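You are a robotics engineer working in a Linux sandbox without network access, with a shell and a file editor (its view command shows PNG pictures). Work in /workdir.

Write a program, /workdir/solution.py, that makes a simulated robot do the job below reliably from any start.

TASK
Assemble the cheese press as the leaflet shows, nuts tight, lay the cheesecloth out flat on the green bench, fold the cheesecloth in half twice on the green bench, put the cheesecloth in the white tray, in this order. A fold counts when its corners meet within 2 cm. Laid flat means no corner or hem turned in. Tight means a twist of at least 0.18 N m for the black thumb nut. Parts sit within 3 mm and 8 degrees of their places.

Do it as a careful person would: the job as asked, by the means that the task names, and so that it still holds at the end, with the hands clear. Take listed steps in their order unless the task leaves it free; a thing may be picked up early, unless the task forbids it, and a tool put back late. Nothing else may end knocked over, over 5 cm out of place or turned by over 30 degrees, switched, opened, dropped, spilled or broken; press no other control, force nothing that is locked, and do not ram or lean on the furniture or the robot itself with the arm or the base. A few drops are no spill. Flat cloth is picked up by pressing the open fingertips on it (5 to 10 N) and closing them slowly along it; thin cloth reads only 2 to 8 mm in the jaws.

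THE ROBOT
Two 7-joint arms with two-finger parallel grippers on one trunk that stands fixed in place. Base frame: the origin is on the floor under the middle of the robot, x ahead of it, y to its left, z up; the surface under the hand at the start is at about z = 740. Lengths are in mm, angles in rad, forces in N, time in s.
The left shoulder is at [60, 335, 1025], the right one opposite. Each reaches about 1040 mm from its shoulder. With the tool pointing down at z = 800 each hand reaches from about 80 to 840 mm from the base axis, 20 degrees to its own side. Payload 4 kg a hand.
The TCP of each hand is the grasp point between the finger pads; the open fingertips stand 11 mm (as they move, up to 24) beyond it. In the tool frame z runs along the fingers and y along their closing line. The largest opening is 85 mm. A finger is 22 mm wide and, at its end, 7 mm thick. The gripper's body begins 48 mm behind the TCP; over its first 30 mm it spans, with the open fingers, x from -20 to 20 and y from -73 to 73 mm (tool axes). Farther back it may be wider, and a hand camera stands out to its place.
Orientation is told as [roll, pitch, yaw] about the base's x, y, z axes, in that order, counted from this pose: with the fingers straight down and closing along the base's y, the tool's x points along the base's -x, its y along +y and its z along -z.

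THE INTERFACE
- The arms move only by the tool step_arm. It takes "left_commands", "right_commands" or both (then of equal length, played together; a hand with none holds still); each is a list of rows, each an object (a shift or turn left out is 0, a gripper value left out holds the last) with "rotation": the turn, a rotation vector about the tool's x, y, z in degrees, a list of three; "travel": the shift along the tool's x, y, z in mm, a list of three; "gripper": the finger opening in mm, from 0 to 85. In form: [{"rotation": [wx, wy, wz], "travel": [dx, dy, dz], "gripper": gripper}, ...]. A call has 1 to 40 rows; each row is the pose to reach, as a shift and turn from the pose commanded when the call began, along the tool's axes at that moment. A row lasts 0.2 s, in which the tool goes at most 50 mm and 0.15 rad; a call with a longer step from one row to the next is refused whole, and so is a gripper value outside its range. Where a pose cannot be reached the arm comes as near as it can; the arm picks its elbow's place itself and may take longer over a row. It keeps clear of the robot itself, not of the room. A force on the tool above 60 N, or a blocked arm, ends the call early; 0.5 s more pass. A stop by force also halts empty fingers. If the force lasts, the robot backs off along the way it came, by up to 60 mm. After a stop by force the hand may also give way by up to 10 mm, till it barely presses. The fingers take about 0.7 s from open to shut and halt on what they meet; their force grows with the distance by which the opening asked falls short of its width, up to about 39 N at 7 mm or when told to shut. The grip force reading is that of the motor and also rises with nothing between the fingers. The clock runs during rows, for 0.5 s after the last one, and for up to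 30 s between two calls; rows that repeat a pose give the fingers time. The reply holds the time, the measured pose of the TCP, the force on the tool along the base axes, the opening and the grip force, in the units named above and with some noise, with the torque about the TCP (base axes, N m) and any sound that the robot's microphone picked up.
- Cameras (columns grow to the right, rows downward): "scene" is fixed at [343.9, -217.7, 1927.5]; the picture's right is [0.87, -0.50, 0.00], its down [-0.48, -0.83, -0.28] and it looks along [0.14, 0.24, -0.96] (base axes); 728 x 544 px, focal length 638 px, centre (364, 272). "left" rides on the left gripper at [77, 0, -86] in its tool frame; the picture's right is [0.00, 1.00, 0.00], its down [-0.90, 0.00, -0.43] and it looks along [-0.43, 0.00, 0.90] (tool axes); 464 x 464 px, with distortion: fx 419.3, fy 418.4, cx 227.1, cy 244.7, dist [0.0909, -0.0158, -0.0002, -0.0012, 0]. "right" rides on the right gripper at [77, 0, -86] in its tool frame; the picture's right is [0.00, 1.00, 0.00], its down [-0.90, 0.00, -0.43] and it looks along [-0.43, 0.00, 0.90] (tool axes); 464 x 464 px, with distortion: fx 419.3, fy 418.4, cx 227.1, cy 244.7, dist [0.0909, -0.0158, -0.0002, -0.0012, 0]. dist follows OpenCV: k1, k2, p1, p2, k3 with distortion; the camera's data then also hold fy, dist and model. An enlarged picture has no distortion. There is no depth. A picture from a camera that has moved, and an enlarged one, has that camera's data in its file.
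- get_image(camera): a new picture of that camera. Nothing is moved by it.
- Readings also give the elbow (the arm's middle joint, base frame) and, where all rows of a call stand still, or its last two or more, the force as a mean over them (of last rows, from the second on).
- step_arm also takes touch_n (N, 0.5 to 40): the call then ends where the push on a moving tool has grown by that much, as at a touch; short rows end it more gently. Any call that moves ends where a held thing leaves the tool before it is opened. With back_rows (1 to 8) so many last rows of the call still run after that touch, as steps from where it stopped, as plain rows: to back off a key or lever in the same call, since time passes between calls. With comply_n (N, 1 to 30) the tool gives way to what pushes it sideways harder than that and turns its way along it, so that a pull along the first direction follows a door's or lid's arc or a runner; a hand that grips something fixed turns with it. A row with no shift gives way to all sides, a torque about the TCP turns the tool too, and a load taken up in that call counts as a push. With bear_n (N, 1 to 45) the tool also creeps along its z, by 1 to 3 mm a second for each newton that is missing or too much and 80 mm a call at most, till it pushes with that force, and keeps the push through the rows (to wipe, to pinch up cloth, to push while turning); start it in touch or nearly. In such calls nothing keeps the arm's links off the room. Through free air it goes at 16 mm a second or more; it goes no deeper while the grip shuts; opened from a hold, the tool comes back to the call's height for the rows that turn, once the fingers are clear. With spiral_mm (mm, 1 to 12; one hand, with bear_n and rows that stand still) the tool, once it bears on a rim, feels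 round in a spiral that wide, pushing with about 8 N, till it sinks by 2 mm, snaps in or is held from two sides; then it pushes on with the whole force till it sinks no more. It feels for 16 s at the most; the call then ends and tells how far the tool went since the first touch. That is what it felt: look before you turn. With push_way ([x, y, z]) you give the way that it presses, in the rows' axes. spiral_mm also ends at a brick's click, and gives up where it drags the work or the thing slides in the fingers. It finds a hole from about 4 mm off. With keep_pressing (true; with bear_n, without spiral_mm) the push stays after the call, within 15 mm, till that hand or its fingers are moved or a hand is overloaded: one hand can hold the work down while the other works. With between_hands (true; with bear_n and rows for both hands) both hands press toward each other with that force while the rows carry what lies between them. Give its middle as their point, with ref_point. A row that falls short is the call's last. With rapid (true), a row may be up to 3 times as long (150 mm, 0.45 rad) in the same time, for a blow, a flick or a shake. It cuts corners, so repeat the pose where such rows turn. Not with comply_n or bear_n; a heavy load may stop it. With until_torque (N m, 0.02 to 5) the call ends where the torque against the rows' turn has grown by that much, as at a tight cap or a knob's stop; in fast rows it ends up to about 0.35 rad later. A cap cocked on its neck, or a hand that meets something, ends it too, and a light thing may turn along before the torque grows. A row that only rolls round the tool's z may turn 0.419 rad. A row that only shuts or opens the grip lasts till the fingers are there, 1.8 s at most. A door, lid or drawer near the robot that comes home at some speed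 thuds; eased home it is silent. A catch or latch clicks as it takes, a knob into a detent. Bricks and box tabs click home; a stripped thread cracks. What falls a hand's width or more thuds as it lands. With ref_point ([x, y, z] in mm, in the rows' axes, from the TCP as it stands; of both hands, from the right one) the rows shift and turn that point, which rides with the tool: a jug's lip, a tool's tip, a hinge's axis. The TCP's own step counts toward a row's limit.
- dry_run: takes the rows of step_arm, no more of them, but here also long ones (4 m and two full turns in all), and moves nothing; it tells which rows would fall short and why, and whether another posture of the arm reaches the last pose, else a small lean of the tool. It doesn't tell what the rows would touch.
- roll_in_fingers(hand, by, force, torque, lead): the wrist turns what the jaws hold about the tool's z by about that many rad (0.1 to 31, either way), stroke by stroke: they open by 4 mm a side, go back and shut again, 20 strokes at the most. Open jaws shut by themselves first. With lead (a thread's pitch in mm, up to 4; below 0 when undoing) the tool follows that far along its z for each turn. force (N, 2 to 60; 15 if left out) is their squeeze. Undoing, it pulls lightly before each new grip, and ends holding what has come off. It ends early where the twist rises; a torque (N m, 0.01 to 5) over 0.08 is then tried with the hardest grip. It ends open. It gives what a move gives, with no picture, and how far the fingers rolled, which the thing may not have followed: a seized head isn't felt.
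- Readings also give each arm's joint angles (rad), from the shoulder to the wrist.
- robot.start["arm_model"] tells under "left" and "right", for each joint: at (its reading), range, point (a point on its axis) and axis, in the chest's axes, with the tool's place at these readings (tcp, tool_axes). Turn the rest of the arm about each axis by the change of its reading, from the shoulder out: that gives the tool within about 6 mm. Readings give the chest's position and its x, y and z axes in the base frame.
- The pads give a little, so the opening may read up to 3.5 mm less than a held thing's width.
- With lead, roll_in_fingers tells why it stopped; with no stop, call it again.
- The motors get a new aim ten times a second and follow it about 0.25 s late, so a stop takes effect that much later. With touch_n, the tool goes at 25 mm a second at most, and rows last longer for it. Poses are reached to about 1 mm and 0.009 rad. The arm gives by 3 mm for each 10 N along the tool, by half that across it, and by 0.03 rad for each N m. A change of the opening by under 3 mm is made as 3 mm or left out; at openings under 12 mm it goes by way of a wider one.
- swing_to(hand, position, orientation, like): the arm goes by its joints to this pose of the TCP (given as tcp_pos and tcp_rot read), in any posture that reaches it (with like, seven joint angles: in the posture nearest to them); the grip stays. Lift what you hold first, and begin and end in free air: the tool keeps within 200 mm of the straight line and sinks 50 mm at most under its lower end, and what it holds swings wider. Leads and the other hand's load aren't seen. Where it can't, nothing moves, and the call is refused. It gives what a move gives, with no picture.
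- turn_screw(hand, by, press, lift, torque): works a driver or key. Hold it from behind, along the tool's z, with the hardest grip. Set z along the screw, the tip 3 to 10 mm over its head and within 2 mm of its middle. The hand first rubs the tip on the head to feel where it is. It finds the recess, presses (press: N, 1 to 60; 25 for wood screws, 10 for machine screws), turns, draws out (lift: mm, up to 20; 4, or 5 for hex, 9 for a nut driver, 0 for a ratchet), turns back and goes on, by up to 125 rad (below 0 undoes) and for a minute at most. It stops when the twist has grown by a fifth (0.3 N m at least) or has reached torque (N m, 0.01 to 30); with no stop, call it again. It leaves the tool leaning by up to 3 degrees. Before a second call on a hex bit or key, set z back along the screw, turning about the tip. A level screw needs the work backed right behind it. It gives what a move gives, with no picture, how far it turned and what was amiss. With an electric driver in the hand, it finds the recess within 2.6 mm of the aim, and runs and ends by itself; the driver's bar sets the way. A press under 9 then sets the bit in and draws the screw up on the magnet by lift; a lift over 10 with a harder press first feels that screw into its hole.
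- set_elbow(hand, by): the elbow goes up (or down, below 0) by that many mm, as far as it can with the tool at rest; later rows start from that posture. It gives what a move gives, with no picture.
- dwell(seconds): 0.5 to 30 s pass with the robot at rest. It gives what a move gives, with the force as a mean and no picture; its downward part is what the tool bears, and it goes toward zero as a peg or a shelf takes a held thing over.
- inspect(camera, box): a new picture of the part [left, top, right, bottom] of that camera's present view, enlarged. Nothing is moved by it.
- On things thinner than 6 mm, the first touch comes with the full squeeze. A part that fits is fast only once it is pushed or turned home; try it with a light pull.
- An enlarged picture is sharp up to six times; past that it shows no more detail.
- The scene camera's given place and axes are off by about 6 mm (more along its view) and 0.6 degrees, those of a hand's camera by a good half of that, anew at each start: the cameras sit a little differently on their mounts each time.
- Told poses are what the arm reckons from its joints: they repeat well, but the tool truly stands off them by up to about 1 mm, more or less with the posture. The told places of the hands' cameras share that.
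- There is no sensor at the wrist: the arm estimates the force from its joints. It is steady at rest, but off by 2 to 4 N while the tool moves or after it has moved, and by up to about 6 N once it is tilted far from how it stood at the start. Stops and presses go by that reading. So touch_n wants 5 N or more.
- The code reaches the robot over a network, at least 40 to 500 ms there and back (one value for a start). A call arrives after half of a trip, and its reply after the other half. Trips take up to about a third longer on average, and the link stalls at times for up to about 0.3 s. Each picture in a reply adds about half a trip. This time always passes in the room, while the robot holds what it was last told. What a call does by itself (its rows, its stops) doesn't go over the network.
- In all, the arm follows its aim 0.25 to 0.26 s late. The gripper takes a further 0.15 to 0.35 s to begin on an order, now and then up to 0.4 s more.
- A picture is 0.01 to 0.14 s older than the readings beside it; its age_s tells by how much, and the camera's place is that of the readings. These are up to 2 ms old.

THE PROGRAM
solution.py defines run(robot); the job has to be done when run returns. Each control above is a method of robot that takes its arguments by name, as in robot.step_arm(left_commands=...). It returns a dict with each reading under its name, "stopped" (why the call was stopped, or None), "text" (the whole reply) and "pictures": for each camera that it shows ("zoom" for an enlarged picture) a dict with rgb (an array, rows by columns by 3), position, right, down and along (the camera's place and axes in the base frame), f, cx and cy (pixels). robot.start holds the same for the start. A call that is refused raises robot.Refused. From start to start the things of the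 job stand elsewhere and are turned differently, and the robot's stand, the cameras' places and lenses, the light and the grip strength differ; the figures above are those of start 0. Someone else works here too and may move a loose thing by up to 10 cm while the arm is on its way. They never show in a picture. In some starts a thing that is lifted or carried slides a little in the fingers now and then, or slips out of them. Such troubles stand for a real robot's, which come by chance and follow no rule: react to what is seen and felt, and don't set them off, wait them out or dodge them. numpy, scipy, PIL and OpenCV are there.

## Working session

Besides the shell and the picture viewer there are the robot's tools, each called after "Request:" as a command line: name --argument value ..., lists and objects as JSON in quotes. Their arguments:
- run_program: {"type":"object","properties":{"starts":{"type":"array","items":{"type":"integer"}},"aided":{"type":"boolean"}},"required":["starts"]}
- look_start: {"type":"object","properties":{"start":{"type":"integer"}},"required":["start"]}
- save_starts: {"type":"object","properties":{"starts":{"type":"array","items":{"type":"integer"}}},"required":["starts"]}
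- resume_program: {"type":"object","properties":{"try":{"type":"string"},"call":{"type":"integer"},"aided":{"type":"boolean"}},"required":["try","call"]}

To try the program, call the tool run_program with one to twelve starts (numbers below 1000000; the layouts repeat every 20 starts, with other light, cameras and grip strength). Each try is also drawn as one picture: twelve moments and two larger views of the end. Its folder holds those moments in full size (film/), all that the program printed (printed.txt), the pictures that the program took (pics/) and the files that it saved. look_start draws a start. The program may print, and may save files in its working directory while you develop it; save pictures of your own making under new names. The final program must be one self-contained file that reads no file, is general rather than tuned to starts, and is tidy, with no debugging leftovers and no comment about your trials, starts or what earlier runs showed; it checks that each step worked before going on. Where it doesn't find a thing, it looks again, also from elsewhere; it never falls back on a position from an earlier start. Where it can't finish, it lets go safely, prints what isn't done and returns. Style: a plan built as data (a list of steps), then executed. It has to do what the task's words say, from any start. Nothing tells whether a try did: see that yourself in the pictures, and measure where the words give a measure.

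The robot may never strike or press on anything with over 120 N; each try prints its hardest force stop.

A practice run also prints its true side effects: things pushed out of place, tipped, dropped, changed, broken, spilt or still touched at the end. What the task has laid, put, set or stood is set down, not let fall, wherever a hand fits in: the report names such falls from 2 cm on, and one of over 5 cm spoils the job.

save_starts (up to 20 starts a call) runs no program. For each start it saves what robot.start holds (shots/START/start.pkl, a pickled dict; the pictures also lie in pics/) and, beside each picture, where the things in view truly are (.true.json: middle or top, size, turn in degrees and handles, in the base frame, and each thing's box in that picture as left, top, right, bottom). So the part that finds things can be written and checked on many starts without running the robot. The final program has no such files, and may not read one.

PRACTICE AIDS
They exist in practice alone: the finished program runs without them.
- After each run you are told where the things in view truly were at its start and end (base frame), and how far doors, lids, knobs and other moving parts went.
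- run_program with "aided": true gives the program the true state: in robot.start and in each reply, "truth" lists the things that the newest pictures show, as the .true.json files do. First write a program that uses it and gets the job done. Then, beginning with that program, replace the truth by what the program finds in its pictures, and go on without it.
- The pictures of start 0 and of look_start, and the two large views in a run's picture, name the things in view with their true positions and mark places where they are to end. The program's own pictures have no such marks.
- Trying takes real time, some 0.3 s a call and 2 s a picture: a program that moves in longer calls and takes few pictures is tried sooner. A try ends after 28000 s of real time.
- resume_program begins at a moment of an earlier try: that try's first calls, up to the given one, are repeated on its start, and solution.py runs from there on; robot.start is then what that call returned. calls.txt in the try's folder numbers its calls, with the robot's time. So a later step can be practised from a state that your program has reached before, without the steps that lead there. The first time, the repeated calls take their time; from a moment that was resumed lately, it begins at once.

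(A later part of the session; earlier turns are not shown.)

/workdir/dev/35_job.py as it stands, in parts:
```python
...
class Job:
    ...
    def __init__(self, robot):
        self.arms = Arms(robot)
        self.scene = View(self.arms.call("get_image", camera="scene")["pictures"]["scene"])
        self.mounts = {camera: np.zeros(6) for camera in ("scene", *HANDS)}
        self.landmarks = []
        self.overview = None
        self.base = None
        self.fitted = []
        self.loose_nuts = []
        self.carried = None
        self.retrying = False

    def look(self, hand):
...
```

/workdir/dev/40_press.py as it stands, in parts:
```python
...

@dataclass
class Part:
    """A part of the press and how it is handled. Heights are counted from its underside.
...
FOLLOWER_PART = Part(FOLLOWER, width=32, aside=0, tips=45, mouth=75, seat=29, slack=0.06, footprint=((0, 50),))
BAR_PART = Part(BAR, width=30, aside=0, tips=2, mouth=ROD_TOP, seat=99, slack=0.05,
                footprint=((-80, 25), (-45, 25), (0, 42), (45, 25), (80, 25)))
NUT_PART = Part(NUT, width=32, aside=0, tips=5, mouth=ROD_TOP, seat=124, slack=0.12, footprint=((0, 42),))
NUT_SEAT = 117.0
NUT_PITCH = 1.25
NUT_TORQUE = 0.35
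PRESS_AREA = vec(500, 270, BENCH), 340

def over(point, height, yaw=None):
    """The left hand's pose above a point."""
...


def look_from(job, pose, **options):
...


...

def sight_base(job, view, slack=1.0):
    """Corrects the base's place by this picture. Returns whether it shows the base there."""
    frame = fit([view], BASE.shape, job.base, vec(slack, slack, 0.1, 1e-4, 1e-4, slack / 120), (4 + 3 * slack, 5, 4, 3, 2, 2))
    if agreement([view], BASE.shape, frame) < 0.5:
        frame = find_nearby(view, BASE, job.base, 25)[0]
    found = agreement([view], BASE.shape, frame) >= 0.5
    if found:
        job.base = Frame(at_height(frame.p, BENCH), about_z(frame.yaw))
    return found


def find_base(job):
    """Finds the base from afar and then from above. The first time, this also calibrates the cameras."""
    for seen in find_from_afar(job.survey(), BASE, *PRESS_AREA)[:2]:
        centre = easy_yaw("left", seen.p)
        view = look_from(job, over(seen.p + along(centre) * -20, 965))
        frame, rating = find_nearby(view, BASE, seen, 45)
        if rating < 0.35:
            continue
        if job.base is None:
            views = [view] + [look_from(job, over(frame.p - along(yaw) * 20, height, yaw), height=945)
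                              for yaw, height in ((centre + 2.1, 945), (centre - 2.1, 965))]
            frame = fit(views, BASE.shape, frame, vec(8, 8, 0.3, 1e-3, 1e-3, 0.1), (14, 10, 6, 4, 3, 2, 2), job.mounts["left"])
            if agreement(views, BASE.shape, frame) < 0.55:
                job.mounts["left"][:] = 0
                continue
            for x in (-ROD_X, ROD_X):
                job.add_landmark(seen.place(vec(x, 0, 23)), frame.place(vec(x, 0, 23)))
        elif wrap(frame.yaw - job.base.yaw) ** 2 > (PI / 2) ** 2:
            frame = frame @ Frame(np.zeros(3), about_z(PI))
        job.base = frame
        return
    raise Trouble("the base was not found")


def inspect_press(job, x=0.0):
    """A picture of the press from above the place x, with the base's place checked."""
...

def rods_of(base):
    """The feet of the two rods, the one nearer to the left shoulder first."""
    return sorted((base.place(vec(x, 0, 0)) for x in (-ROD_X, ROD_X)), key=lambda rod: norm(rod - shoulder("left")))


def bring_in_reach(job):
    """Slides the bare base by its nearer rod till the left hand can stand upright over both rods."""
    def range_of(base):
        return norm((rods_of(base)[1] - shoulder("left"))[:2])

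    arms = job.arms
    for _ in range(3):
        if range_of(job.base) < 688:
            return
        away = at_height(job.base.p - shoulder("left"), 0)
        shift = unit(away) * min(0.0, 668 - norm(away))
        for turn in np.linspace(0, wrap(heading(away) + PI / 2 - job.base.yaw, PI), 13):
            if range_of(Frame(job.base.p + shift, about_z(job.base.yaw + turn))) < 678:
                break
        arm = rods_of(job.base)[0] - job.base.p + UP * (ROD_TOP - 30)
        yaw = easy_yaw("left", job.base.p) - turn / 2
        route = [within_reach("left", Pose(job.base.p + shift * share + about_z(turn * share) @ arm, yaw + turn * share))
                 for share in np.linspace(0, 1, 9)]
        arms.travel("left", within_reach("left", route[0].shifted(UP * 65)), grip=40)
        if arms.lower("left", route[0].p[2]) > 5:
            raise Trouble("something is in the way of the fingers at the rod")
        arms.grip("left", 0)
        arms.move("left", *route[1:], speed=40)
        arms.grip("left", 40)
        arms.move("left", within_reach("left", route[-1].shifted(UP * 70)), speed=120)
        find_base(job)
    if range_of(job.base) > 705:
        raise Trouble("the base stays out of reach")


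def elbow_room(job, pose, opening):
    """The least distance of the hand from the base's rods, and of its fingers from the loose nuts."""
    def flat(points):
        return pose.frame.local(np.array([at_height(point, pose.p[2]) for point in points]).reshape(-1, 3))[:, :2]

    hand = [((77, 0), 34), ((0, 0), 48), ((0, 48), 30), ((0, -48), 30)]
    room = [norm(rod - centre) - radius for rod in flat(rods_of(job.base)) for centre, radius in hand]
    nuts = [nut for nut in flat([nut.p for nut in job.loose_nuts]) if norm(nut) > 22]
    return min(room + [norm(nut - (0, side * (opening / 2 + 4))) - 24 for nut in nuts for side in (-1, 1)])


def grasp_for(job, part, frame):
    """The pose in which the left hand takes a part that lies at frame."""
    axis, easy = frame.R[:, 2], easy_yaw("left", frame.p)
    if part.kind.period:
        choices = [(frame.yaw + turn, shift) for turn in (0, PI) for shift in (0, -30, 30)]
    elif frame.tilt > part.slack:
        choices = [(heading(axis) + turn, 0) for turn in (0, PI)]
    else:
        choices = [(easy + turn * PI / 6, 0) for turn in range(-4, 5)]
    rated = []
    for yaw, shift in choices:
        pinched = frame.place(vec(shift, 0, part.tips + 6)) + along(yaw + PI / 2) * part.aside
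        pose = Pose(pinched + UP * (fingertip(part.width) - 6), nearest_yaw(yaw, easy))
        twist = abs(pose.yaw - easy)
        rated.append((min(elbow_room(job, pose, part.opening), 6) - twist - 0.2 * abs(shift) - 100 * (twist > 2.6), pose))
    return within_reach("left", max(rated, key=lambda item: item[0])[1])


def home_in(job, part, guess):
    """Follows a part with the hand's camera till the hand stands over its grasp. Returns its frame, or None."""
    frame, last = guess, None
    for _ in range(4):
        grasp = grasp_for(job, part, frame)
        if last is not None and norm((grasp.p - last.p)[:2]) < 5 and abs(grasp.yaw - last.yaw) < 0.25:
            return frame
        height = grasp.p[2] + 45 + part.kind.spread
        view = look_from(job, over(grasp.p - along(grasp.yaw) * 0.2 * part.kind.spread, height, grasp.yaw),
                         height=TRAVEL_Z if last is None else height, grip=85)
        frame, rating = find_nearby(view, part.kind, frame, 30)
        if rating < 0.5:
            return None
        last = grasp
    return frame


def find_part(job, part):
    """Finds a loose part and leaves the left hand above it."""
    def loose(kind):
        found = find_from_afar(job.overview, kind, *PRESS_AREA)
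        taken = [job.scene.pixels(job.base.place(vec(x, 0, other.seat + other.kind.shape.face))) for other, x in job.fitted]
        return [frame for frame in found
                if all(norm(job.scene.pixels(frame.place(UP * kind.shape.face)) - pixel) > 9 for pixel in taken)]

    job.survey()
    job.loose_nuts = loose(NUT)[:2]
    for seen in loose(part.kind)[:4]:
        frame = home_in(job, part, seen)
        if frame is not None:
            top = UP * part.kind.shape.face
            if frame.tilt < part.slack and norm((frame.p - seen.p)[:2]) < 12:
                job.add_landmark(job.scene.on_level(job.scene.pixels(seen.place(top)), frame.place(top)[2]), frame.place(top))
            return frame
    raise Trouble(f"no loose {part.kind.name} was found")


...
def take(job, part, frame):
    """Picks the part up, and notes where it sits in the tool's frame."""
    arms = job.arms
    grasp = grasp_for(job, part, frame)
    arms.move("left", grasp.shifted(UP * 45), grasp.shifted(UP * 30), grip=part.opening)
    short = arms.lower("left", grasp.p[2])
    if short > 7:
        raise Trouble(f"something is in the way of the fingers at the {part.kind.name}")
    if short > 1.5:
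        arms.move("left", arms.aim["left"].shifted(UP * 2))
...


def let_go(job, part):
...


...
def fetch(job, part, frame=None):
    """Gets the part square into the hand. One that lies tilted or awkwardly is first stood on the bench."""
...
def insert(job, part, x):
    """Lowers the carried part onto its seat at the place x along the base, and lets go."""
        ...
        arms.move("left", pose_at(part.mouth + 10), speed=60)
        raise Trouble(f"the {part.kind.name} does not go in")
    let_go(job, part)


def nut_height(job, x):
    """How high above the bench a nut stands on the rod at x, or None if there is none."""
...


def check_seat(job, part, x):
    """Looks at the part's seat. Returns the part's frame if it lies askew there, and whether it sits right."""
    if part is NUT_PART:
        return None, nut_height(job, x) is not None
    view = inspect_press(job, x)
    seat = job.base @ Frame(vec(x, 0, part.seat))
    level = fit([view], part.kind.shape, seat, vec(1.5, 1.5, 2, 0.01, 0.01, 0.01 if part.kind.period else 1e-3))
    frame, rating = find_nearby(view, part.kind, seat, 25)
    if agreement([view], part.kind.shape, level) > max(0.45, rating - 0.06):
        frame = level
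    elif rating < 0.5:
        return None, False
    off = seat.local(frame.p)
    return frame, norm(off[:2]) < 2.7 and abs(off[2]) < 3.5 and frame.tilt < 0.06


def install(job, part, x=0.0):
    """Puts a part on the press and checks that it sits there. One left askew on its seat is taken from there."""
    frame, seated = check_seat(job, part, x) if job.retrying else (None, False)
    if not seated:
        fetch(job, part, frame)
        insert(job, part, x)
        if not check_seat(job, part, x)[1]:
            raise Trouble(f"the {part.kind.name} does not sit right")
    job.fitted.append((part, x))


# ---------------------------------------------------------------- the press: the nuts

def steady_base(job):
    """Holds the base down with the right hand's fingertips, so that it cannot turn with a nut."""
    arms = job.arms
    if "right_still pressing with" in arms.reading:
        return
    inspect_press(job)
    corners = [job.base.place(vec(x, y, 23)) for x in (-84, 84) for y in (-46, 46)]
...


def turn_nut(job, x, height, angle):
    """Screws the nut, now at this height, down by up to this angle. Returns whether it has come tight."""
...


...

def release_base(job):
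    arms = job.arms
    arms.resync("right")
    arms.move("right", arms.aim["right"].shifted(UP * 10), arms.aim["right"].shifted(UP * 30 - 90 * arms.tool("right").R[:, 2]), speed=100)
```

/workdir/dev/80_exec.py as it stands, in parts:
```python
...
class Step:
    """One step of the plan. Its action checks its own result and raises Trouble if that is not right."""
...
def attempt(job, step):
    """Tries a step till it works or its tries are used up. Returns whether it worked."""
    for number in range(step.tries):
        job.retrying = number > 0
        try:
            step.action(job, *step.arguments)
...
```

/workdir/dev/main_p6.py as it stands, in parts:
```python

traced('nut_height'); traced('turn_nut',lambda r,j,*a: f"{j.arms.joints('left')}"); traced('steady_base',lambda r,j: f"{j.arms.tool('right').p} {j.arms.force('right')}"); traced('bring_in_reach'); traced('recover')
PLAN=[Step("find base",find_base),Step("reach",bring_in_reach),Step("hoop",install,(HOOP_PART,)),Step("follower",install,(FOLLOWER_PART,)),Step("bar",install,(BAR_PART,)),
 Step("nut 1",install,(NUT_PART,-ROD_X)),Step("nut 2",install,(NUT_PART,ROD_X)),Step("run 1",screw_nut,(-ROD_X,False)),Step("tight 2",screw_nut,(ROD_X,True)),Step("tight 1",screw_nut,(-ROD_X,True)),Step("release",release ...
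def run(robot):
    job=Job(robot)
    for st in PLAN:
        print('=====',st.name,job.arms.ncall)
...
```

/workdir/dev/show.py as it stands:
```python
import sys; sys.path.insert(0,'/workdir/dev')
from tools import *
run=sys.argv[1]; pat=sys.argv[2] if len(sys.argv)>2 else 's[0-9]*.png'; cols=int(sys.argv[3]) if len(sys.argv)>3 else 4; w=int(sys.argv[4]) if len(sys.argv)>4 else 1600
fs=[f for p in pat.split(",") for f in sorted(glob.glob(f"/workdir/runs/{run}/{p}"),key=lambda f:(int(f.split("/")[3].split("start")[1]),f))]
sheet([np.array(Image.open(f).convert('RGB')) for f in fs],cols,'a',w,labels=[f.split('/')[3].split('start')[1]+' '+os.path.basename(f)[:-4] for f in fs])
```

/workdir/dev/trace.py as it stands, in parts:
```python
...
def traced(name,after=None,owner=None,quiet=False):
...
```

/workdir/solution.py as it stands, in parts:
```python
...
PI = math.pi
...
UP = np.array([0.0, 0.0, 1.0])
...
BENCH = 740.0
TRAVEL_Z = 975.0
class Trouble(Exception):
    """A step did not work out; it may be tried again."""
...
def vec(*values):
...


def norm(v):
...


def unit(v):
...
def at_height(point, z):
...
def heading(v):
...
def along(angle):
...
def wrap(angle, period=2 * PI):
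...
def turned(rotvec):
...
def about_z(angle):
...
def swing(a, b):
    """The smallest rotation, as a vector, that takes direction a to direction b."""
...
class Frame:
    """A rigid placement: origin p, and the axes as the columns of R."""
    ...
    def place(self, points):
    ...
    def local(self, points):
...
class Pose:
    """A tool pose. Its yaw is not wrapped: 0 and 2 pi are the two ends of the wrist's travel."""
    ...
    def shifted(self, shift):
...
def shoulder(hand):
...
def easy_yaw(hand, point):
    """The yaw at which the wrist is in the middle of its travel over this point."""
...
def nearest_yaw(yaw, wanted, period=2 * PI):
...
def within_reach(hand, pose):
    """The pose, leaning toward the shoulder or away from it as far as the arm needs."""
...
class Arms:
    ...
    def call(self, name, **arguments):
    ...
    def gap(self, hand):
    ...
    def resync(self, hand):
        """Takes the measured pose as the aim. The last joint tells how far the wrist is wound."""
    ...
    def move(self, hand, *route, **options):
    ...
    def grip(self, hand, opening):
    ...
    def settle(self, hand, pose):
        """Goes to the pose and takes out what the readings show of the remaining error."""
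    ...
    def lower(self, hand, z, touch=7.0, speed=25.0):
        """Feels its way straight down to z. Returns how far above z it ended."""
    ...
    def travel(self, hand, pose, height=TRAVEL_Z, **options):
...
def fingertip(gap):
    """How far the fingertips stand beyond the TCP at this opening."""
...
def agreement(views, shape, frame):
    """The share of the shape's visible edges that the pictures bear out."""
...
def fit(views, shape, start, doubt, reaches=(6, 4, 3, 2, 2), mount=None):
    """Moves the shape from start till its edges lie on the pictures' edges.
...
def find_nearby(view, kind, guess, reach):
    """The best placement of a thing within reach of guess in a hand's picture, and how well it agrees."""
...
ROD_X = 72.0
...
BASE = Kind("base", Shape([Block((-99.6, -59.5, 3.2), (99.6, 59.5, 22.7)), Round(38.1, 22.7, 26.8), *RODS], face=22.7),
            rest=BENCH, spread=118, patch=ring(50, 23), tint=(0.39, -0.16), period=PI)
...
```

View /workdir/v/a.png

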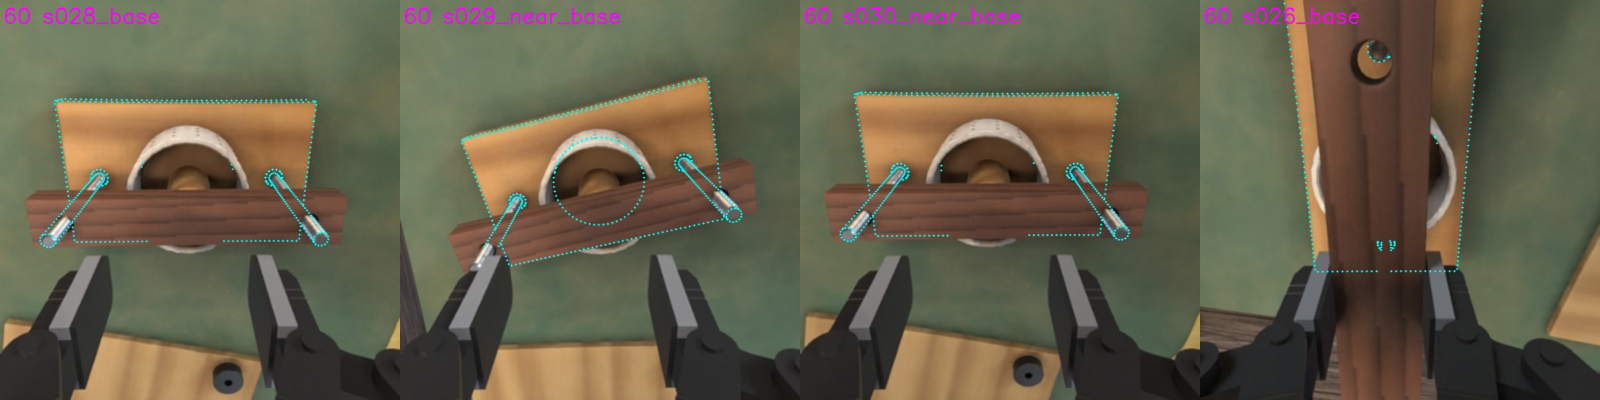

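```bash
cd /workdir; python3 - <<'E'
p='dev/40_press.py'; s=open(p).read()
def rep(a,b,n=1):
    global s
    assert s.count(a)>=1,a
    s=s.replace(a,b)
def between(a,b,new):
    global s
    i=s.index(a); j=s.index(b,i) if b else len(s); s=s[:i]+new+s[j:]
rep('@dataclass\nclass Part:','@dataclass(eq=False)\nclass Part:')
rep('seat=99, slack=0.05','seat=99, slack=0.11')
rep('NUT_SEAT = 117.0\n','NUT_RUN = 36.0\n')
rep('PRESS_AREA = vec(500, 270, BENCH), 340','PRESS_AREA = vec(520, 200, BENCH), 420')
between('def sight_base','def find_base','''def sight_base(job, view, slack=1.0):
    """Corrects the base's place by this picture. Returns whether it shows the base there."""
    frame = fit([view], BASE.shape, job.base, vec(slack, slack, 0.1, 1e-4, 1e-4, slack / 120), (4 + 3 * slack, 5, 4, 3, 2, 2))
    choices = [(frame, agreement([view], BASE.shape, frame) + 0.05)]
    if choices[0][1] < 0.55:
        choices.append(find_nearby(view, BASE, job.base, 25))
    frame, rating = max(choices, key=lambda choice: choice[1])
    if rating > 0.5:
        job.base = Frame(at_height(frame.p, BENCH), about_z(frame.yaw))
    return rating > 0.5


''')
rep('''        view = look_from(job, over(seen.p + along(centre) * -20, 965))
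''','''        view = look_from(job, over(seen.p + along(centre) * -20, 965))
        view.blockers += [(part.kind.shape, seen @ Frame(vec(x, 0, part.seat))) for part, x in job.fitted]
''')
between('def bring_in_reach','def elbow_room','''def bring_in_reach(job):
    """Slides the bare base, held by its round boss, till the left hand can stand upright over both rods."""
    def range_of(base):
        return max(norm((rod - shoulder("left"))[:2]) for rod in rods_of(base))

    if range_of(job.base) < 688:
        return
    arms = job.arms
    away = at_height(job.base.p - shoulder("left"), 0)
    shift = unit(away) * min(0.0, 666 - norm(away))
    for turn in np.linspace(0, wrap(heading(away) + PI / 2 - job.base.yaw, PI), 13):
        if range_of(Frame(job.base.p + shift, about_z(job.base.yaw + turn))) < 676:
            break
    yaw = nearest_yaw(job.base.yaw + PI / 4, easy_yaw("left", job.base.p) - turn / 2, PI / 2)
    grasp = within_reach("left", Pose(job.base.p + UP * (23 + fingertip(85)), yaw))
    arms.travel("left", within_reach("left", grasp.shifted(UP * 130)), grip=85)
    arms.move("left", grasp.shifted(UP * 15), speed=100)
    arms.lower("left", grasp.p[2] - 3)
    arms.move("left", arms.aim["left"].shifted(UP * (fingertip(76) - fingertip(85) + 0.7)), grip=85)
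    arms.grip("left", 0)
    if arms.gap("left") > 70:
        arms.move("left", Pose(arms.aim["left"].p + shift, yaw + turn, grasp.lean), speed=40)
    arms.grip("left", 85)
    arms.move("left", within_reach("left", arms.aim["left"].shifted(UP * 140)), speed=120)
    find_base(job)
    if range_of(job.base) > 692:
        raise Trouble("the base is still out of reach")


''')
between('def rods_of','def bring_in_reach','''def rods_of(base):
    return [base.place(vec(x, 0, 0)) for x in (-ROD_X, ROD_X)]


''')
between('def grasp_for','def find_part','''def grasp_for(job, part, frame):
    """The pose in which the left hand takes a part that lies at frame."""
    axis, easy, lean = frame.R[:, 2], easy_yaw("left", frame.p), np.zeros(3)
    if part.kind.period:
        choices = [(frame.yaw + turn, shift) for turn in (0, PI) for shift in (0, -30, 30)]
        lean = swing(UP, axis) * 0.4 * (frame.tilt > part.slack)
    elif frame.tilt > part.slack:
        choices = [(heading(axis) + turn, 0) for turn in (0, PI)]
    else:
        choices = [(easy + turn * PI / 6, 0) for turn in range(-4, 5)]
    rated = []
    for yaw, shift in choices:
        pinched = frame.place(vec(shift, 0, part.tips + 6)) + along(yaw + PI / 2) * part.aside
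        pose = Pose(pinched + turned(lean) @ UP * (fingertip(part.width) - 6), nearest_yaw(yaw, easy), lean)
        twist = abs(pose.yaw - easy)
        rated.append((min(elbow_room(job, pose, part.opening), 6) - twist - 0.2 * abs(shift) - 100 * (twist > 2.6), pose))
    return within_reach("left", max(rated, key=lambda item: item[0])[1])


def home_in(job, part, guess):
    """Follows a part with the hand's camera till the hand stands over its grasp. Returns its frame, or None."""
    frame, last = guess, None
    for looks in range(4):
        grasp = grasp_for(job, part, frame)
        if looks and norm((grasp.p - last.p)[:2]) < 8 and abs(grasp.yaw - last.yaw) < 0.25:
            return frame
        if looks == 3:
            return None
        height = grasp.p[2] + 45 + part.kind.spread
        view = look_from(job, over(grasp.p - along(grasp.yaw) * 0.2 * part.kind.spread, height, grasp.yaw),
                         height=height if looks else TRAVEL_Z, grip=85)
        frame, rating = find_nearby(view, part.kind, frame, 30)
        if rating < 0.5:
            return None
        last = grasp


''')
rep('''    if short > 7:
        raise Trouble(f"something is in the way of the fingers at the {part.kind.name}")''','''    if short > 9:
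        raise Trouble(f"something is in the way of the fingers at the {part.kind.name}")''')
rep('''        raise Trouble(f"the {part.kind.name} does not go in")
    let_go(job, part)
''','''        raise Trouble(f"the {part.kind.name} does not go in")
    job.fitted.append((part, x))
    let_go(job, part)
''')
between('def nut_height','def check_seat','')
between('def check_seat','# ---------------------------------------------------------------- the press: the nuts','''def check_seat(job, part, x):
    """Looks at the part's seat. Returns the part's frame if it lies askew there, and whether it sits right."""
    view = inspect_press(job, x)
    view.blockers.pop(1 + job.fitted.index((part, x)))
    seat, shape = job.base @ Frame(vec(x, 0, part.seat)), part.kind.shape
    doubt = vec(1.5, 1.5, 2, 0.01, 0.01, 0.01 if part.kind.period else 1e-3)
    if part is NUT_PART:
        frames = [fit([view], shape, Frame(seat.p + UP * rise), doubt) for rise in (-7, 0, 7)]
        return None, max(agreement([view], shape, frame) for frame in frames) > 0.5
    level = fit([view], shape, seat, doubt)
    frame, rating = find_nearby(view, part.kind, seat, 25)
    if agreement([view], shape, level) > max(0.45, rating - 0.06):
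        frame = level
    elif rating < 0.57:
        return None, False
    off = seat.local(frame.p)
    return frame, norm(off[:2]) < 2.7 and abs(off[2]) < 3.5 and frame.tilt < 0.06


def install(job, part, x=0.0):
    """Puts a part on the press and checks that it sits there. One left askew on its seat is put in anew."""
    frame = None
    for _ in range(3):
        if (part, x) not in job.fitted:
            fetch(job, part, frame)
            insert(job, part, x)
        frame, seated = check_seat(job, part, x)
        if seated:
            return
        job.fitted.remove((part, x))
    raise Trouble(f"the {part.kind.name} does not sit right")


''')
between('def turn_nut',None,'''def release_base(job):
    arms = job.arms
    arms.resync("right")
    lifted = arms.aim["right"].shifted(UP * 12)
    arms.move("right", lifted, lifted.shifted(UP * 20 - 90 * lifted.frame.R[:, 2]), speed=100)


def turn_nut(job, x):
    """Screws a nut some way down its rod. Returns whether it has come tight on the bar."""
    arms = job.arms
    sunk = min(job.wound[x], NUT_RUN) * NUT_PITCH / (2 * PI)
    grasp = job.base.place(vec(x, 0, NUT_PART.seat - sunk + NUT_PART.tips + fingertip(NUT_PART.width)))
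    arms.travel("left", Pose(grasp + UP * 35, easy_yaw("left", grasp)), height=940, grip=NUT_PART.opening - 8)
    arms.settle("left", Pose(grasp, easy_yaw("left", grasp)))
    reply = arms.call("roll_in_fingers", hand="left", by=float(np.clip(NUT_RUN - job.wound[x], 5, 15)),
                      torque=NUT_TORQUE, lead=NUT_PITCH)
    arms.resync("left")
    let_go(job, NUT_PART)
    if "nothing" in (reply["stopped"] or ""):
        raise Trouble("the fingers missed the nut")
    job.wound[x] += reply["fingers rolled"]
    return "torque asked for" in (reply["stopped"] or "") and job.wound[x] > NUT_RUN - 12


def tighten_nuts(job):
    """Screws the two nuts down by turns, so that the bar stays level, till both are tight."""
    steady_base(job)
    tight = [False]
    for x in (-ROD_X, ROD_X) * 8:
        tight.append(turn_nut(job, x))
        if all(tight[-2:]):
            release_base(job)
            if not all(check_seat(job, NUT_PART, x)[1] for x in job.wound):
                raise Trouble("a nut is not on its rod")
            return
    raise Trouble("the nuts do not come tight")
''')
rep('''    if "right_still pressing with" in arms.reading:
        return
    inspect_press(job)''','''    inspect_press(job)''')
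open(p,'w').write(s)
p='dev/35_job.py'; s=open(p).read()
rep("        self.retrying = False\n","        self.wound = {-ROD_X: 0.0, ROD_X: 0.0}\n")
open(p,'w').write(s)
p='dev/80_exec.py'; s=open(p).read()
rep('''    for number in range(step.tries):
        job.retrying = number > 0
''','''    for _ in range(step.tries):
''')
open(p,'w').write(s)
p='dev/main_p6.py'; s=open(p).read()
rep("traced('nut_height'); ","")
rep('Step("run 1",screw_nut,(-ROD_X,False)),Step("tight 2",screw_nut,(ROD_X,True)),Step("tight 1",screw_nut,(-ROD_X,True)),Step("release",release_base)]','Step("tighten",tighten_nuts)]')
rep("    for st in PLAN:","    for st in PLAN[:-1]:")
open(p,'w').write(s)
E
dev/build.sh dev/aid.py dev/trace.py dev/main_p6.py; python3 -c "import ast;ast.parse(open('solution.py').read())"
cat > dev/sum.sh <<'E'
#!/bin/bash
for d in /workdir/runs/$1*; do echo "## $(basename $d)"; grep -E "=====|TROUBLE|GAVE|roll_in|^[a-z 0-9]*: |!!|heard|short|set_down\(" $d/log.txt | grep -v TROUBLE | cut -c1-${2:-110} | tr '\n' ';' | sed 's/===== /| /g; s/roll_in_fingers: fingers rolled/roll/g; s/stopped: the twist at the wrist rose to the torque asked for/TIGHT/g; s/  */ /g' ; echo; done
E
chmod +x dev/sum.sh
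```

```text
(no output)
```

Request:
run_program --starts '[68,66,72,79,80,51,57]'

```text
start 68: the program ran to its end; ended at 281 s after 123 calls; force stops 0; side effects: none; picture: runs/024_start68/film.png
truly, at the start (base frame, mm): cheese press base middle [740.0, 286.0, 810.0], turned -23.0 degrees; cheese hoop middle [543.0, 405.0, 775.0], turned 86.0 degrees; wooden follower middle [540.0, 263.0, 784.0], turned -92.0 degrees; press bar middle [467.0, 310.0, 762.0], turned -91.0 degrees; black thumb nut middle [409.0, 295.0, 757.0], turned -133.0 degrees; black thumb nut middle [411.0, 220.0, 757.0], turned -156.0 degrees; cheesecloth middle [646.0, -12.0, 748.0], its own corners [[751.0, -153.0, 741.0], [801.0, 35.0, 741.0], [515.0, 97.0, 741.0], [509.0, -126.0, 741.0]], 58% lying open; green bench top [763.0, -170.0, 740.0], turned -90.0 degrees; cloth tray top [673.0, -318.0, 744.0], turned -78.0 degrees; press parts board middle [501.0, 289.0, 748.0], turned -92.0 degrees; white tray middle [673.0, -318.0, 755.0], turned -78.0 degrees
truly, at the end (base frame, mm): cheese press base middle [718.0, 282.0, 810.0], turned -83.0 degrees; cheese hoop middle [718.0, 281.0, 789.0], turned -3.0 degrees; wooden follower middle [718.0, 282.0, 804.0], turned -163.0 degrees; press bar middle [719.0, 281.0, 848.0], turned -84.0 degrees; black thumb nut middle [727.0, 210.0, 872.0], turned -124.0 degrees; black thumb nut middle [710.0, 353.0, 872.0], turned -129.0 degrees; cheesecloth middle [646.0, -12.0, 748.0], its own corners [[751.0, -153.0, 741.0], [801.0, 35.0, 741.0], [515.0, 97.0, 741.0], [509.0, -126.0, 741.0]], 58% lying open; green bench top [763.0, -170.0, 740.0], turned -90.0 degrees; cloth tray top [673.0, -318.0, 744.0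], turned -78.0 degrees

start 66: the program ran to its end; ended at 279 s after 154 calls; force stops 0; side effects: none; picture: runs/024_start66/film.png
truly, at the start (base frame, mm): cheese press base middle [635.0, 329.0, 810.0], turned 163.0 degrees; cheese hoop middle [440.0, 410.0, 775.0], turned -90.0 degrees; wooden follower middle [440.0, 300.0, 784.0], turned -90.0 degrees; press bar middle [292.0, 408.0, 755.0], turned 90.0 degrees; black thumb nut middle [341.0, 179.0, 750.0], turned -99.0 degrees; black thumb nut middle [363.0, 243.0, 757.0], turned -157.0 degrees; cheesecloth middle [522.0, -5.0, 749.0], its own corners [[639.0, -109.0, 741.0], [669.0, 60.0, 741.0], [385.0, 95.0, 741.0], [389.0, -127.0, 741.0]], 57% lying open; green bench top [663.0, -120.0, 740.0], turned -90.0 degrees; cloth tray top [576.0, -262.0, 744.0], turned -93.0 degrees; press parts board middle [400.0, 325.0, 748.0], turned -90.0 degrees; white tray middle [576.0, -262.0, 755.0], turned -93.0 degrees
truly, at the end (base frame, mm): cheese press base middle [635.0, 329.0, 810.0], turned 163.0 degrees; cheese hoop middle [635.0, 329.0, 789.0], turned -116.0 degrees; wooden follower middle [634.0, 329.0, 804.0], turned -95.0 degrees; press bar middle [635.0, 328.0, 848.0], turned -17.0 degrees; black thumb nut middle [704.0, 307.0, 872.0], turned 112.0 degrees; black thumb nut middle [566.0, 350.0, 872.0], turned -65.0 degrees; cheesecloth middle [522.0, -5.0, 749.0], its own corners [[639.0, -109.0, 741.0], [669.0, 60.0, 741.0], [385.0, 95.0, 741.0], [389.0, -127.0, 741.0]], 57% lying open; green bench top [663.0, -120.0, 740.0], turned -90.0 degrees; cloth tray top [576.0, -262.0, 744.0], turned -93.0 degrees; press parts board middle [395.0, 323.0, 748.0],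 turned -92.0 degrees

start 72: the program ran to its end; ended at 224 s after 127 calls; force stops 0; side effects: none; picture: runs/024_start72/film.png
truly, at the start (base frame, mm): cheese press base middle [630.0, 204.0, 810.0], turned -85.0 degrees; cheese hoop middle [436.0, 295.0, 775.0], turned -86.0 degrees; wooden follower middle [408.0, 177.0, 784.0], turned 0.0 degrees; press bar middle [303.0, 100.0, 756.0], turned 94.0 degrees; black thumb nut middle [488.0, 80.0, 757.0], turned 83.0 degrees; black thumb nut middle [500.0, 184.0, 757.0], turned -114.0 degrees; cheesecloth middle [525.0, -115.0, 750.0], its own corners [[632.0, -209.0, 741.0], [678.0, -65.0, 741.0], [391.0, -12.0, 741.0], [388.0, -231.0, 741.0]], 56% lying open; green bench top [663.0, -220.0, 740.0], turned -90.0 degrees; cloth tray top [598.0, -360.0, 744.0], turned -71.0 degrees; press parts board middle [402.0, 207.0, 748.0], turned -86.0 degrees; white tray middle [598.0, -360.0, 755.0], turned -71.0 degrees; cheese press leaflet middle [924.0, 33.0, 873.0], turned -99.0 degrees
truly, at the end (base frame, mm): cheese press base middle [630.0, 204.0, 810.0], turned -85.0 degrees; cheese hoop middle [630.0, 204.0, 789.0], turned -165.0 degrees; wooden follower middle [630.0, 205.0, 804.0], turned -61.0 degrees; press bar middle [629.0, 203.0, 848.0], turned 95.0 degrees; black thumb nut middle [624.0, 276.0, 872.0], turned 118.0 degrees; black thumb nut middle [636.0, 133.0, 872.0], turned -91.0 degrees; cheesecloth middle [525.0, -115.0, 750.0], its own corners [[632.0, -209.0, 741.0], [678.0, -65.0, 741.0], [391.0, -12.0, 741.0], [388.0, -231.0, 741.0]], 56% lying open; green bench top [663.0, -220.0, 740.0], turned -90.0 degrees; cloth tray top [598.0, -360.0, 744.0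], turned -71.0 degrees

start 79: the program ran to its end; ended at 328 s after 175 calls; force stops 0; side effects: none; picture: runs/024_start79/film.png
truly, at the start (base frame, mm): cheese press base middle [690.0, 213.0, 810.0], turned 25.0 degrees; cheese hoop middle [481.0, 359.0, 775.0], turned -89.0 degrees; wooden follower middle [469.0, 251.0, 784.0], turned 112.0 degrees; press bar middle [372.0, 307.0, 766.0], turned -89.0 degrees; black thumb nut middle [353.0, 156.0, 757.0], turned 155.0 degrees; black thumb nut middle [523.0, 130.0, 750.0], turned -137.0 degrees; cheesecloth middle [559.0, -65.0, 751.0], its own corners [[703.0, -154.0, 741.0], [705.0, 4.0, 741.0], [414.0, 25.0, 741.0], [436.0, -189.0, 741.0]], 57% lying open; green bench top [713.0, -170.0, 740.0], turned -90.0 degrees; cloth tray top [576.0, -362.0, 744.0], turned -113.0 degrees; press parts board middle [443.0, 273.0, 748.0], turned -89.0 degrees; white tray middle [576.0, -362.0, 755.0], turned -113.0 degrees
truly, at the end (base frame, mm): cheese press base middle [689.0, 215.0, 810.0], turned 56.0 degrees; cheese hoop middle [690.0, 215.0, 789.0], turned -31.0 degrees; wooden follower middle [689.0, 214.0, 804.0], turned 178.0 degrees; press bar middle [689.0, 214.0, 848.0], turned 56.0 degrees; black thumb nut middle [649.0, 155.0, 872.0], turned 153.0 degrees; black thumb nut middle [729.0, 275.0, 872.0], turned -48.0 degrees; cheesecloth middle [559.0, -65.0, 751.0], its own corners [[703.0, -154.0, 741.0], [705.0, 4.0, 741.0], [414.0, 25.0, 741.0], [436.0, -189.0, 741.0]], 57% lying open; green bench top [713.0, -170.0, 740.0], turned -90.0 degrees; cloth tray top [576.0, -362.0, 744.0], turned -113.0 degrees
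truly, parts that move: jar sealer switch turns from 0 (shut) to 50 (open) degrees: -0 at the start, -0 to -0 on the way, -0 at the end

start 80: the program ran to its end; ended at 288 s after 148 calls; force stops 0; side effects: none; picture: runs/024_start80/film.png
truly, at the start (base frame, mm): cheese press base middle [691.0, 265.0, 810.0], turned 153.0 degrees; cheese hoop middle [528.0, 439.0, 774.0], turned -159.0 degrees; wooden follower middle [490.0, 300.0, 784.0], turned -90.0 degrees; press bar middle [380.0, 360.0, 766.0], turned -90.0 degrees; black thumb nut middle [342.0, 231.0, 753.0], turned 102.0 degrees; black thumb nut middle [532.0, 227.0, 757.0], turned 11.0 degrees; cheesecloth middle [504.0, -19.0, 748.0], its own corners [[642.0, -134.0, 741.0], [645.0, 66.0, 741.0], [355.0, 63.0, 741.0], [390.0, -156.0, 742.0]], 61% lying open; green bench top [713.0, -120.0, 740.0], turned -90.0 degrees; cloth tray top [678.0, -311.0, 744.0], turned -81.0 degrees; press parts board middle [450.0, 325.0, 748.0], turned -90.0 degrees; white tray middle [678.0, -311.0, 755.0], turned -81.0 degrees
truly, at the end (base frame, mm): cheese press base middle [697.0, 271.0, 810.0], turned 117.0 degrees; cheese hoop middle [697.0, 271.0, 789.0], turned 117.0 degrees; wooden follower middle [697.0, 271.0, 804.0], turned -148.0 degrees; press bar middle [698.0, 271.0, 848.0], turned 117.0 degrees; black thumb nut middle [730.0, 207.0, 872.0], turned 155.0 degrees; black thumb nut middle [664.0, 336.0, 872.0], turned 45.0 degrees; cheesecloth middle [504.0, -19.0, 748.0], its own corners [[642.0, -134.0, 741.0], [645.0, 66.0, 741.0], [355.0, 63.0, 741.0], [390.0, -156.0, 742.0]], 61% lying open; green bench top [713.0, -120.0, 740.0], turned -90.0 degrees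; cloth tray top [678.0, -311.0, 744.0], turned -81.0 degrees

start 51: the program ran to its end; ended at 191 s after 108 calls; force stops 0; side effects: none; picture: runs/024_start51/film.png
truly, at the start (base frame, mm): cheese press base middle [668.0, 334.0, 810.0], turned -9.0 degrees; cheese hoop middle [447.0, 406.0, 775.0], turned -90.0 degrees; wooden follower middle [448.0, 296.0, 784.0], turned -90.0 degrees; press bar middle [320.0, 295.0, 766.0], turned 81.0 degrees; black thumb nut middle [493.0, 191.0, 757.0], turned 45.0 degrees; black thumb nut middle [408.0, 215.0, 757.0], turned -90.0 degrees; cheesecloth middle [467.0, 3.0, 749.0], its own corners [[617.0, -85.0, 741.0], [595.0, 104.0, 741.0], [305.0, 60.0, 741.0], [376.0, -151.0, 741.0]], 58% lying open; green bench top [663.0, -120.0, 740.0], turned -90.0 degrees; cloth tray top [538.0, -322.0, 744.0], turned -98.0 degrees; press parts board middle [408.0, 320.0, 748.0], turned -90.0 degrees; white tray middle [538.0, -322.0, 755.0], turned -98.0 degrees
truly, at the end (base frame, mm): cheese press base middle [669.0, 334.0, 810.0], turned -9.0 degrees; cheese hoop middle [669.0, 334.0, 789.0], turned -108.0 degrees; wooden follower middle [668.0, 334.0, 804.0], turned -92.0 degrees; press bar middle [669.0, 334.0, 848.0], turned 171.0 degrees; black thumb nut middle [740.0, 323.0, 872.0], turned 145.0 degrees; black thumb nut middle [597.0, 346.0, 872.0], turned 9.0 degrees; cheesecloth middle [467.0, 3.0, 749.0], its own corners [[617.0, -85.0, 741.0], [595.0, 104.0, 741.0], [305.0, 60.0, 741.0], [376.0, -151.0, 741.0]], 58% lying open; green bench top [663.0, -120.0, 740.0], turned -90.0 degrees; cloth tray top [538.0, -322.0, 744.0], turned -98.0 degrees; press parts board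 middle [408.0, 320.0, 748.0], turned -90.0 degrees

start 57: the program ran to its end; ended at 193 s after 108 calls; force stops 0; side effects: none; picture: runs/024_start57/film.png
truly, at the start (base frame, mm): cheese press base middle [593.0, 345.0, 810.0], turned -162.0 degrees; cheese hoop middle [369.0, 381.0, 775.0], turned -160.0 degrees; wooden follower middle [383.0, 236.0, 784.0], turned -88.0 degrees; press bar middle [271.0, 292.0, 766.0], turned -88.0 degrees; black thumb nut middle [288.0, 128.0, 757.0], turned 13.0 degrees; black thumb nut middle [376.0, 154.0, 757.0], turned -3.0 degrees; cheesecloth middle [472.0, 1.0, 750.0], its own corners [[596.0, -127.0, 741.0], [616.0, 76.0, 741.0], [335.0, 104.0, 741.0], [344.0, -118.0, 741.0]], 59% lying open; green bench top [613.0, -170.0, 740.0], turned -90.0 degrees; cloth tray top [472.0, -388.0, 744.0], turned -89.0 degrees; white tray middle [472.0, -388.0, 755.0], turned -89.0 degrees; press parts board middle [342.0, 259.0, 748.0], turned -88.0 degrees
truly, at the end (base frame, mm): cheese press base middle [593.0, 345.0, 810.0], turned -162.0 degrees; cheese hoop middle [593.0, 345.0, 789.0], turned -150.0 degrees; wooden follower middle [593.0, 345.0, 804.0], turned -57.0 degrees; press bar middle [594.0, 345.0, 848.0], turned 18.0 degrees; black thumb nut middle [662.0, 368.0, 872.0], turned -17.0 degrees; black thumb nut middle [525.0, 323.0, 872.0], turned -46.0 degrees; cheesecloth middle [472.0, 1.0, 750.0], its own corners [[596.0, -127.0, 741.0], [616.0, 76.0, 741.0], [335.0, 104.0, 741.0], [344.0, -118.0, 741.0]], 59% lying open; green bench top [613.0, -170.0, 740.0], turned -90.0 degrees; cloth tray top [472.0, -388.0, 744.0], turned -89.0 degrees; white tray middle [472.0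, -388.0, 755.0], turned -89.0 degrees
```

```bash
cd /workdir; dev/sum.sh 024
```

```text
## 024_start51
| find base 0;| reach 8;| hoop 8;| follower 27;| bar 46;| nut 1 65;| nut 2 85;
## 024_start57
| find base 0;| reach 8;| hoop 8;| follower 27;| bar 46;| nut 1 65;| nut 2 85;
## 024_start66
| find base 0;| reach 8;| hoop 8;| follower 24;follower: the left hand did not get through: stopped in row 1 (left hand): the held thing left the tool; the c;| bar 52;bar: the fingers missed the bar;bar: the bar has shifted in the fingers;[151s #78] set_down() -> F[315. 50. 740.]y75.0t0.0 ;| nut 1 99;| nut 2 119;[248s #133] set_down() -> F[320. 105. 740.]y180.0t0.0 ;
## 024_start68
| find base 0;| reach 8;| hoop 20;| follower 37;| bar 53;[160s #65] set_down() -> F[420. 35. 740.]y75.0t0.0 ;| nut 1 80;| nut 2 98;
## 024_start72
| find base 0;| reach 8;| hoop 8;| follower 29;| bar 49;[126s #63] set_down() -> F[ 280. -120. 740.]y75.0t0.0 ;| nut 1 80;| nut 2 102;
## 024_start79
| find base 0;| reach 8;| hoop 20;| follower 39;| bar 58; #67 step_arm: heard: thud | stopped in row 8 (left hand): the held thing left the tool;bar: the left hand did not get through: stopped in row 8 (left hand): the held thing left the tool; the comman;| nut 1 89;| nut 2 110;nut 2: no loose nut was found;nut 2: no loose nut was found;[300s #156] set_down() -> F[370. 75. 740.]y180.0t0.0 ;
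## 024_start80
| find base 0;| reach 8;| hoop 20;[84s #34] set_down() -> F[600. 145. 740.]y180.0t0.0 ;| follower 51;| bar 70;| nut 1 89;| nut 2 111;[256s #125] set_down() -> F[585. 140. 740.]y180.0t0.0 ;
```

```bash
cd /workdir; ls runs/016_start135 | tr '\n' ' '; python3 dev/show.py '016_start1[135]5' '*fold1.png,*p2.png,*fold2.png' 6 1700; for n in 4 5 6 7 8 9; do echo "== c$n"; grep -n "variant\|def \|=\[(" dev/main_c$n.py | cut -c1-210; done
```

```text
calls.txt film film.png log.txt pics printed.txt s01_flat.png s02_p1.png s03_hang.png s04_fold1.png s05_p2.png s06_p2.png s07_hang.png s08_fold2.png s09_p3.png s10_p3.png s11_hang.png s12_tray.png solution.py == c4
1:def tip(gap): return float(np.interp(gap,[0,20,40,60,85],[24.3,23.8,22.2,18.8,11]))
2:def pinch(g,spots,opening,need=1.2,thick=0,force=7):
12:def park(g,hands=HANDS):
14:def arc(A,b,height,rel,n=12):
20:def letgo(g,D,wide=55,**k):
23:def run(robot):
26:    op2,hem2,rel2,rev,carry=[(38,4,15,0,'mid'),(38,4,25,0,'corner'),(30,4,15,0,'mid'),(46,4,20,0,'corner'),(38,4,4,1,'mid'),(38,9,20,0,'corner'),(38,0,20,0,'mid')][v]
27:    print('variant',out,op2,hem2,rel2,rev,carry)
29:    def spot(h,corner,d,s,want=PI):
37:    def line(x,z,w=W,lean=0): return {h:Pose(vec(x,35+SIDE[h]*w/2,z),PI,vec(0,-lean,0)) for h in HANDS}
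38:    def route(*L): return {h:[l[h] for l in L] for h in HANDS}
== c5
1:def run(robot):
3:    def pair(y,sep,th,z=960,x=520):
== c6
1:def tip(gap): return float(np.interp(gap,[0,20,40,60,85],[24.3,23.8,22.2,18.8,11]))
2:def low(P,gap):
4:def pinch(g,spots,opening,need=1.2,thick=0,force=7,floor=BENCH):
15:def park(g,hands=HANDS):
17:def arc(A,b,height,rel,n=12,floor=BENCH):
23:def letgo(g,D,wide=55,extra=0,**k):
26:def run(robot):
29:    rel1,ex1,rel2,ex2,hem2,carry=[(15,0,15,0,4,'two'),(30,0,25,0,4,'corner'),(8,15,10,15,8,'two'),(20,15,15,15,8,'corner'),(4,0,6,0,4,'two'),(4,25,6,20,8,'corner'),(45,0,35,0,8,'two')][v]
30:    print('variant',rel1,ex1,rel2,ex2,hem2,carry)
32:    def spot(h,corner,d,s,want=PI,hem=hem,lean=np.zeros(3),out=out):
40:    def line(x,z,w=W,lean=0): return {h:Pose(vec(x,35+SIDE[h]*w/2,z),PI,vec(0,-lean,0)) for h in HANDS}
41:    def route(*L): return {h:[l[h] for l in L] for h in HANDS}
57:    def scissor(h,corner,d,s,hem,out=-4):
75:        def at(P,z,turn,more=0): 
== c7
1:def tip(gap): return float(np.interp(gap,[0,20,40,60,85],[24.3,23.8,22.2,18.8,11]))
2:def low(P,gap):
4:def pinch(g,spots,opening,need=1.2,thick=0,force=7,floor=BENCH):
15:def park(g,hands=HANDS):
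17:def letgo(g,D,wide=55,extra=0,**k):
20:def outline(r):
25:def extremes(O,d,e): return np.array([O[np.argmax(O@(a*d+b*e))] for a,b in((1,-1),(1,1),(-1,1),(-1,-1))])
26:def run(robot):
29:    how,apex,rel,short,pitch=[('tri',130,15,5,0),('tri',130,30,12,0),('tri',130,45,20,0),('tri',80,25,0,0),('drape',140,11,0,0),('drape',110,20,0,0),('tri',120,20,5,.45)][v]
30:    print('variant',how,apex,rel,short,pitch)
32:    def spot(h,corner,d,s,want=PI,hem=hem,lean=np.zeros(3),out=out):
40:    def line(x,z,w=W,lean=0): return {h:Pose(vec(x,35+SIDE[h]*w/2,z),PI,vec(0,-lean,0)) for h in HANDS}
41:    def route(*L): return {h:[l[h] for l in L] for h in HANDS}
48:    def fold(d,goal,which):
50:        def at(P,h,p=0): return {k:Pose(at_height(P[k],z0+h),A[k].yaw,A[k].lean-ax*p) for k in HANDS}
51:        def sh(P,s): return {k:P[k]+d*s for k in HANDS}
67:    def ends(K,s): 
74:    def scissor(h,corner,d,s,hem,out=-3):
== c8
1:def release(g,kind,x):
3:    def go(h_,**k): g.move_both(route(line(x,764.3+h_)),speed=100,rest=1,**k)
4:    def lean(a,h_):
6:    def drag(D,n=5,f=3):
26:def run(robot):
== c9
1:def run(robot):
3:    s1,s2,s3=[('no','no','no'),('x','x','no'),('io','io','io'),('xo','xo','no'),('x','io','no'),('io','x','io'),('xio','xio','no')][v]
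4:    print('variant',s1,s2,s3)
6:    def release(kind,d,O,wide=50):
12:    def fold(d,which,kind,O,thick,sep):
14:        def at(P,h): return {k:reachable(k,Pose(at_height(P[k],z0+h),A[k].yaw,A[k].lean)) for k in HANDS}
15:        def sh(P,s): return {k:P[k]+d*s for k in HANDS}
32:    def ends(K): 
38:    def scissor(h,corner,d,s,hem,out=-3):
53:    def at(P,z,turn): return {h:reachable(h,Pose(at_height(P+about_z(turn)@(A[h].p-M),z),A[h].yaw+turn,about_z(turn)@A[h].lean)) for h in HANDS}
```

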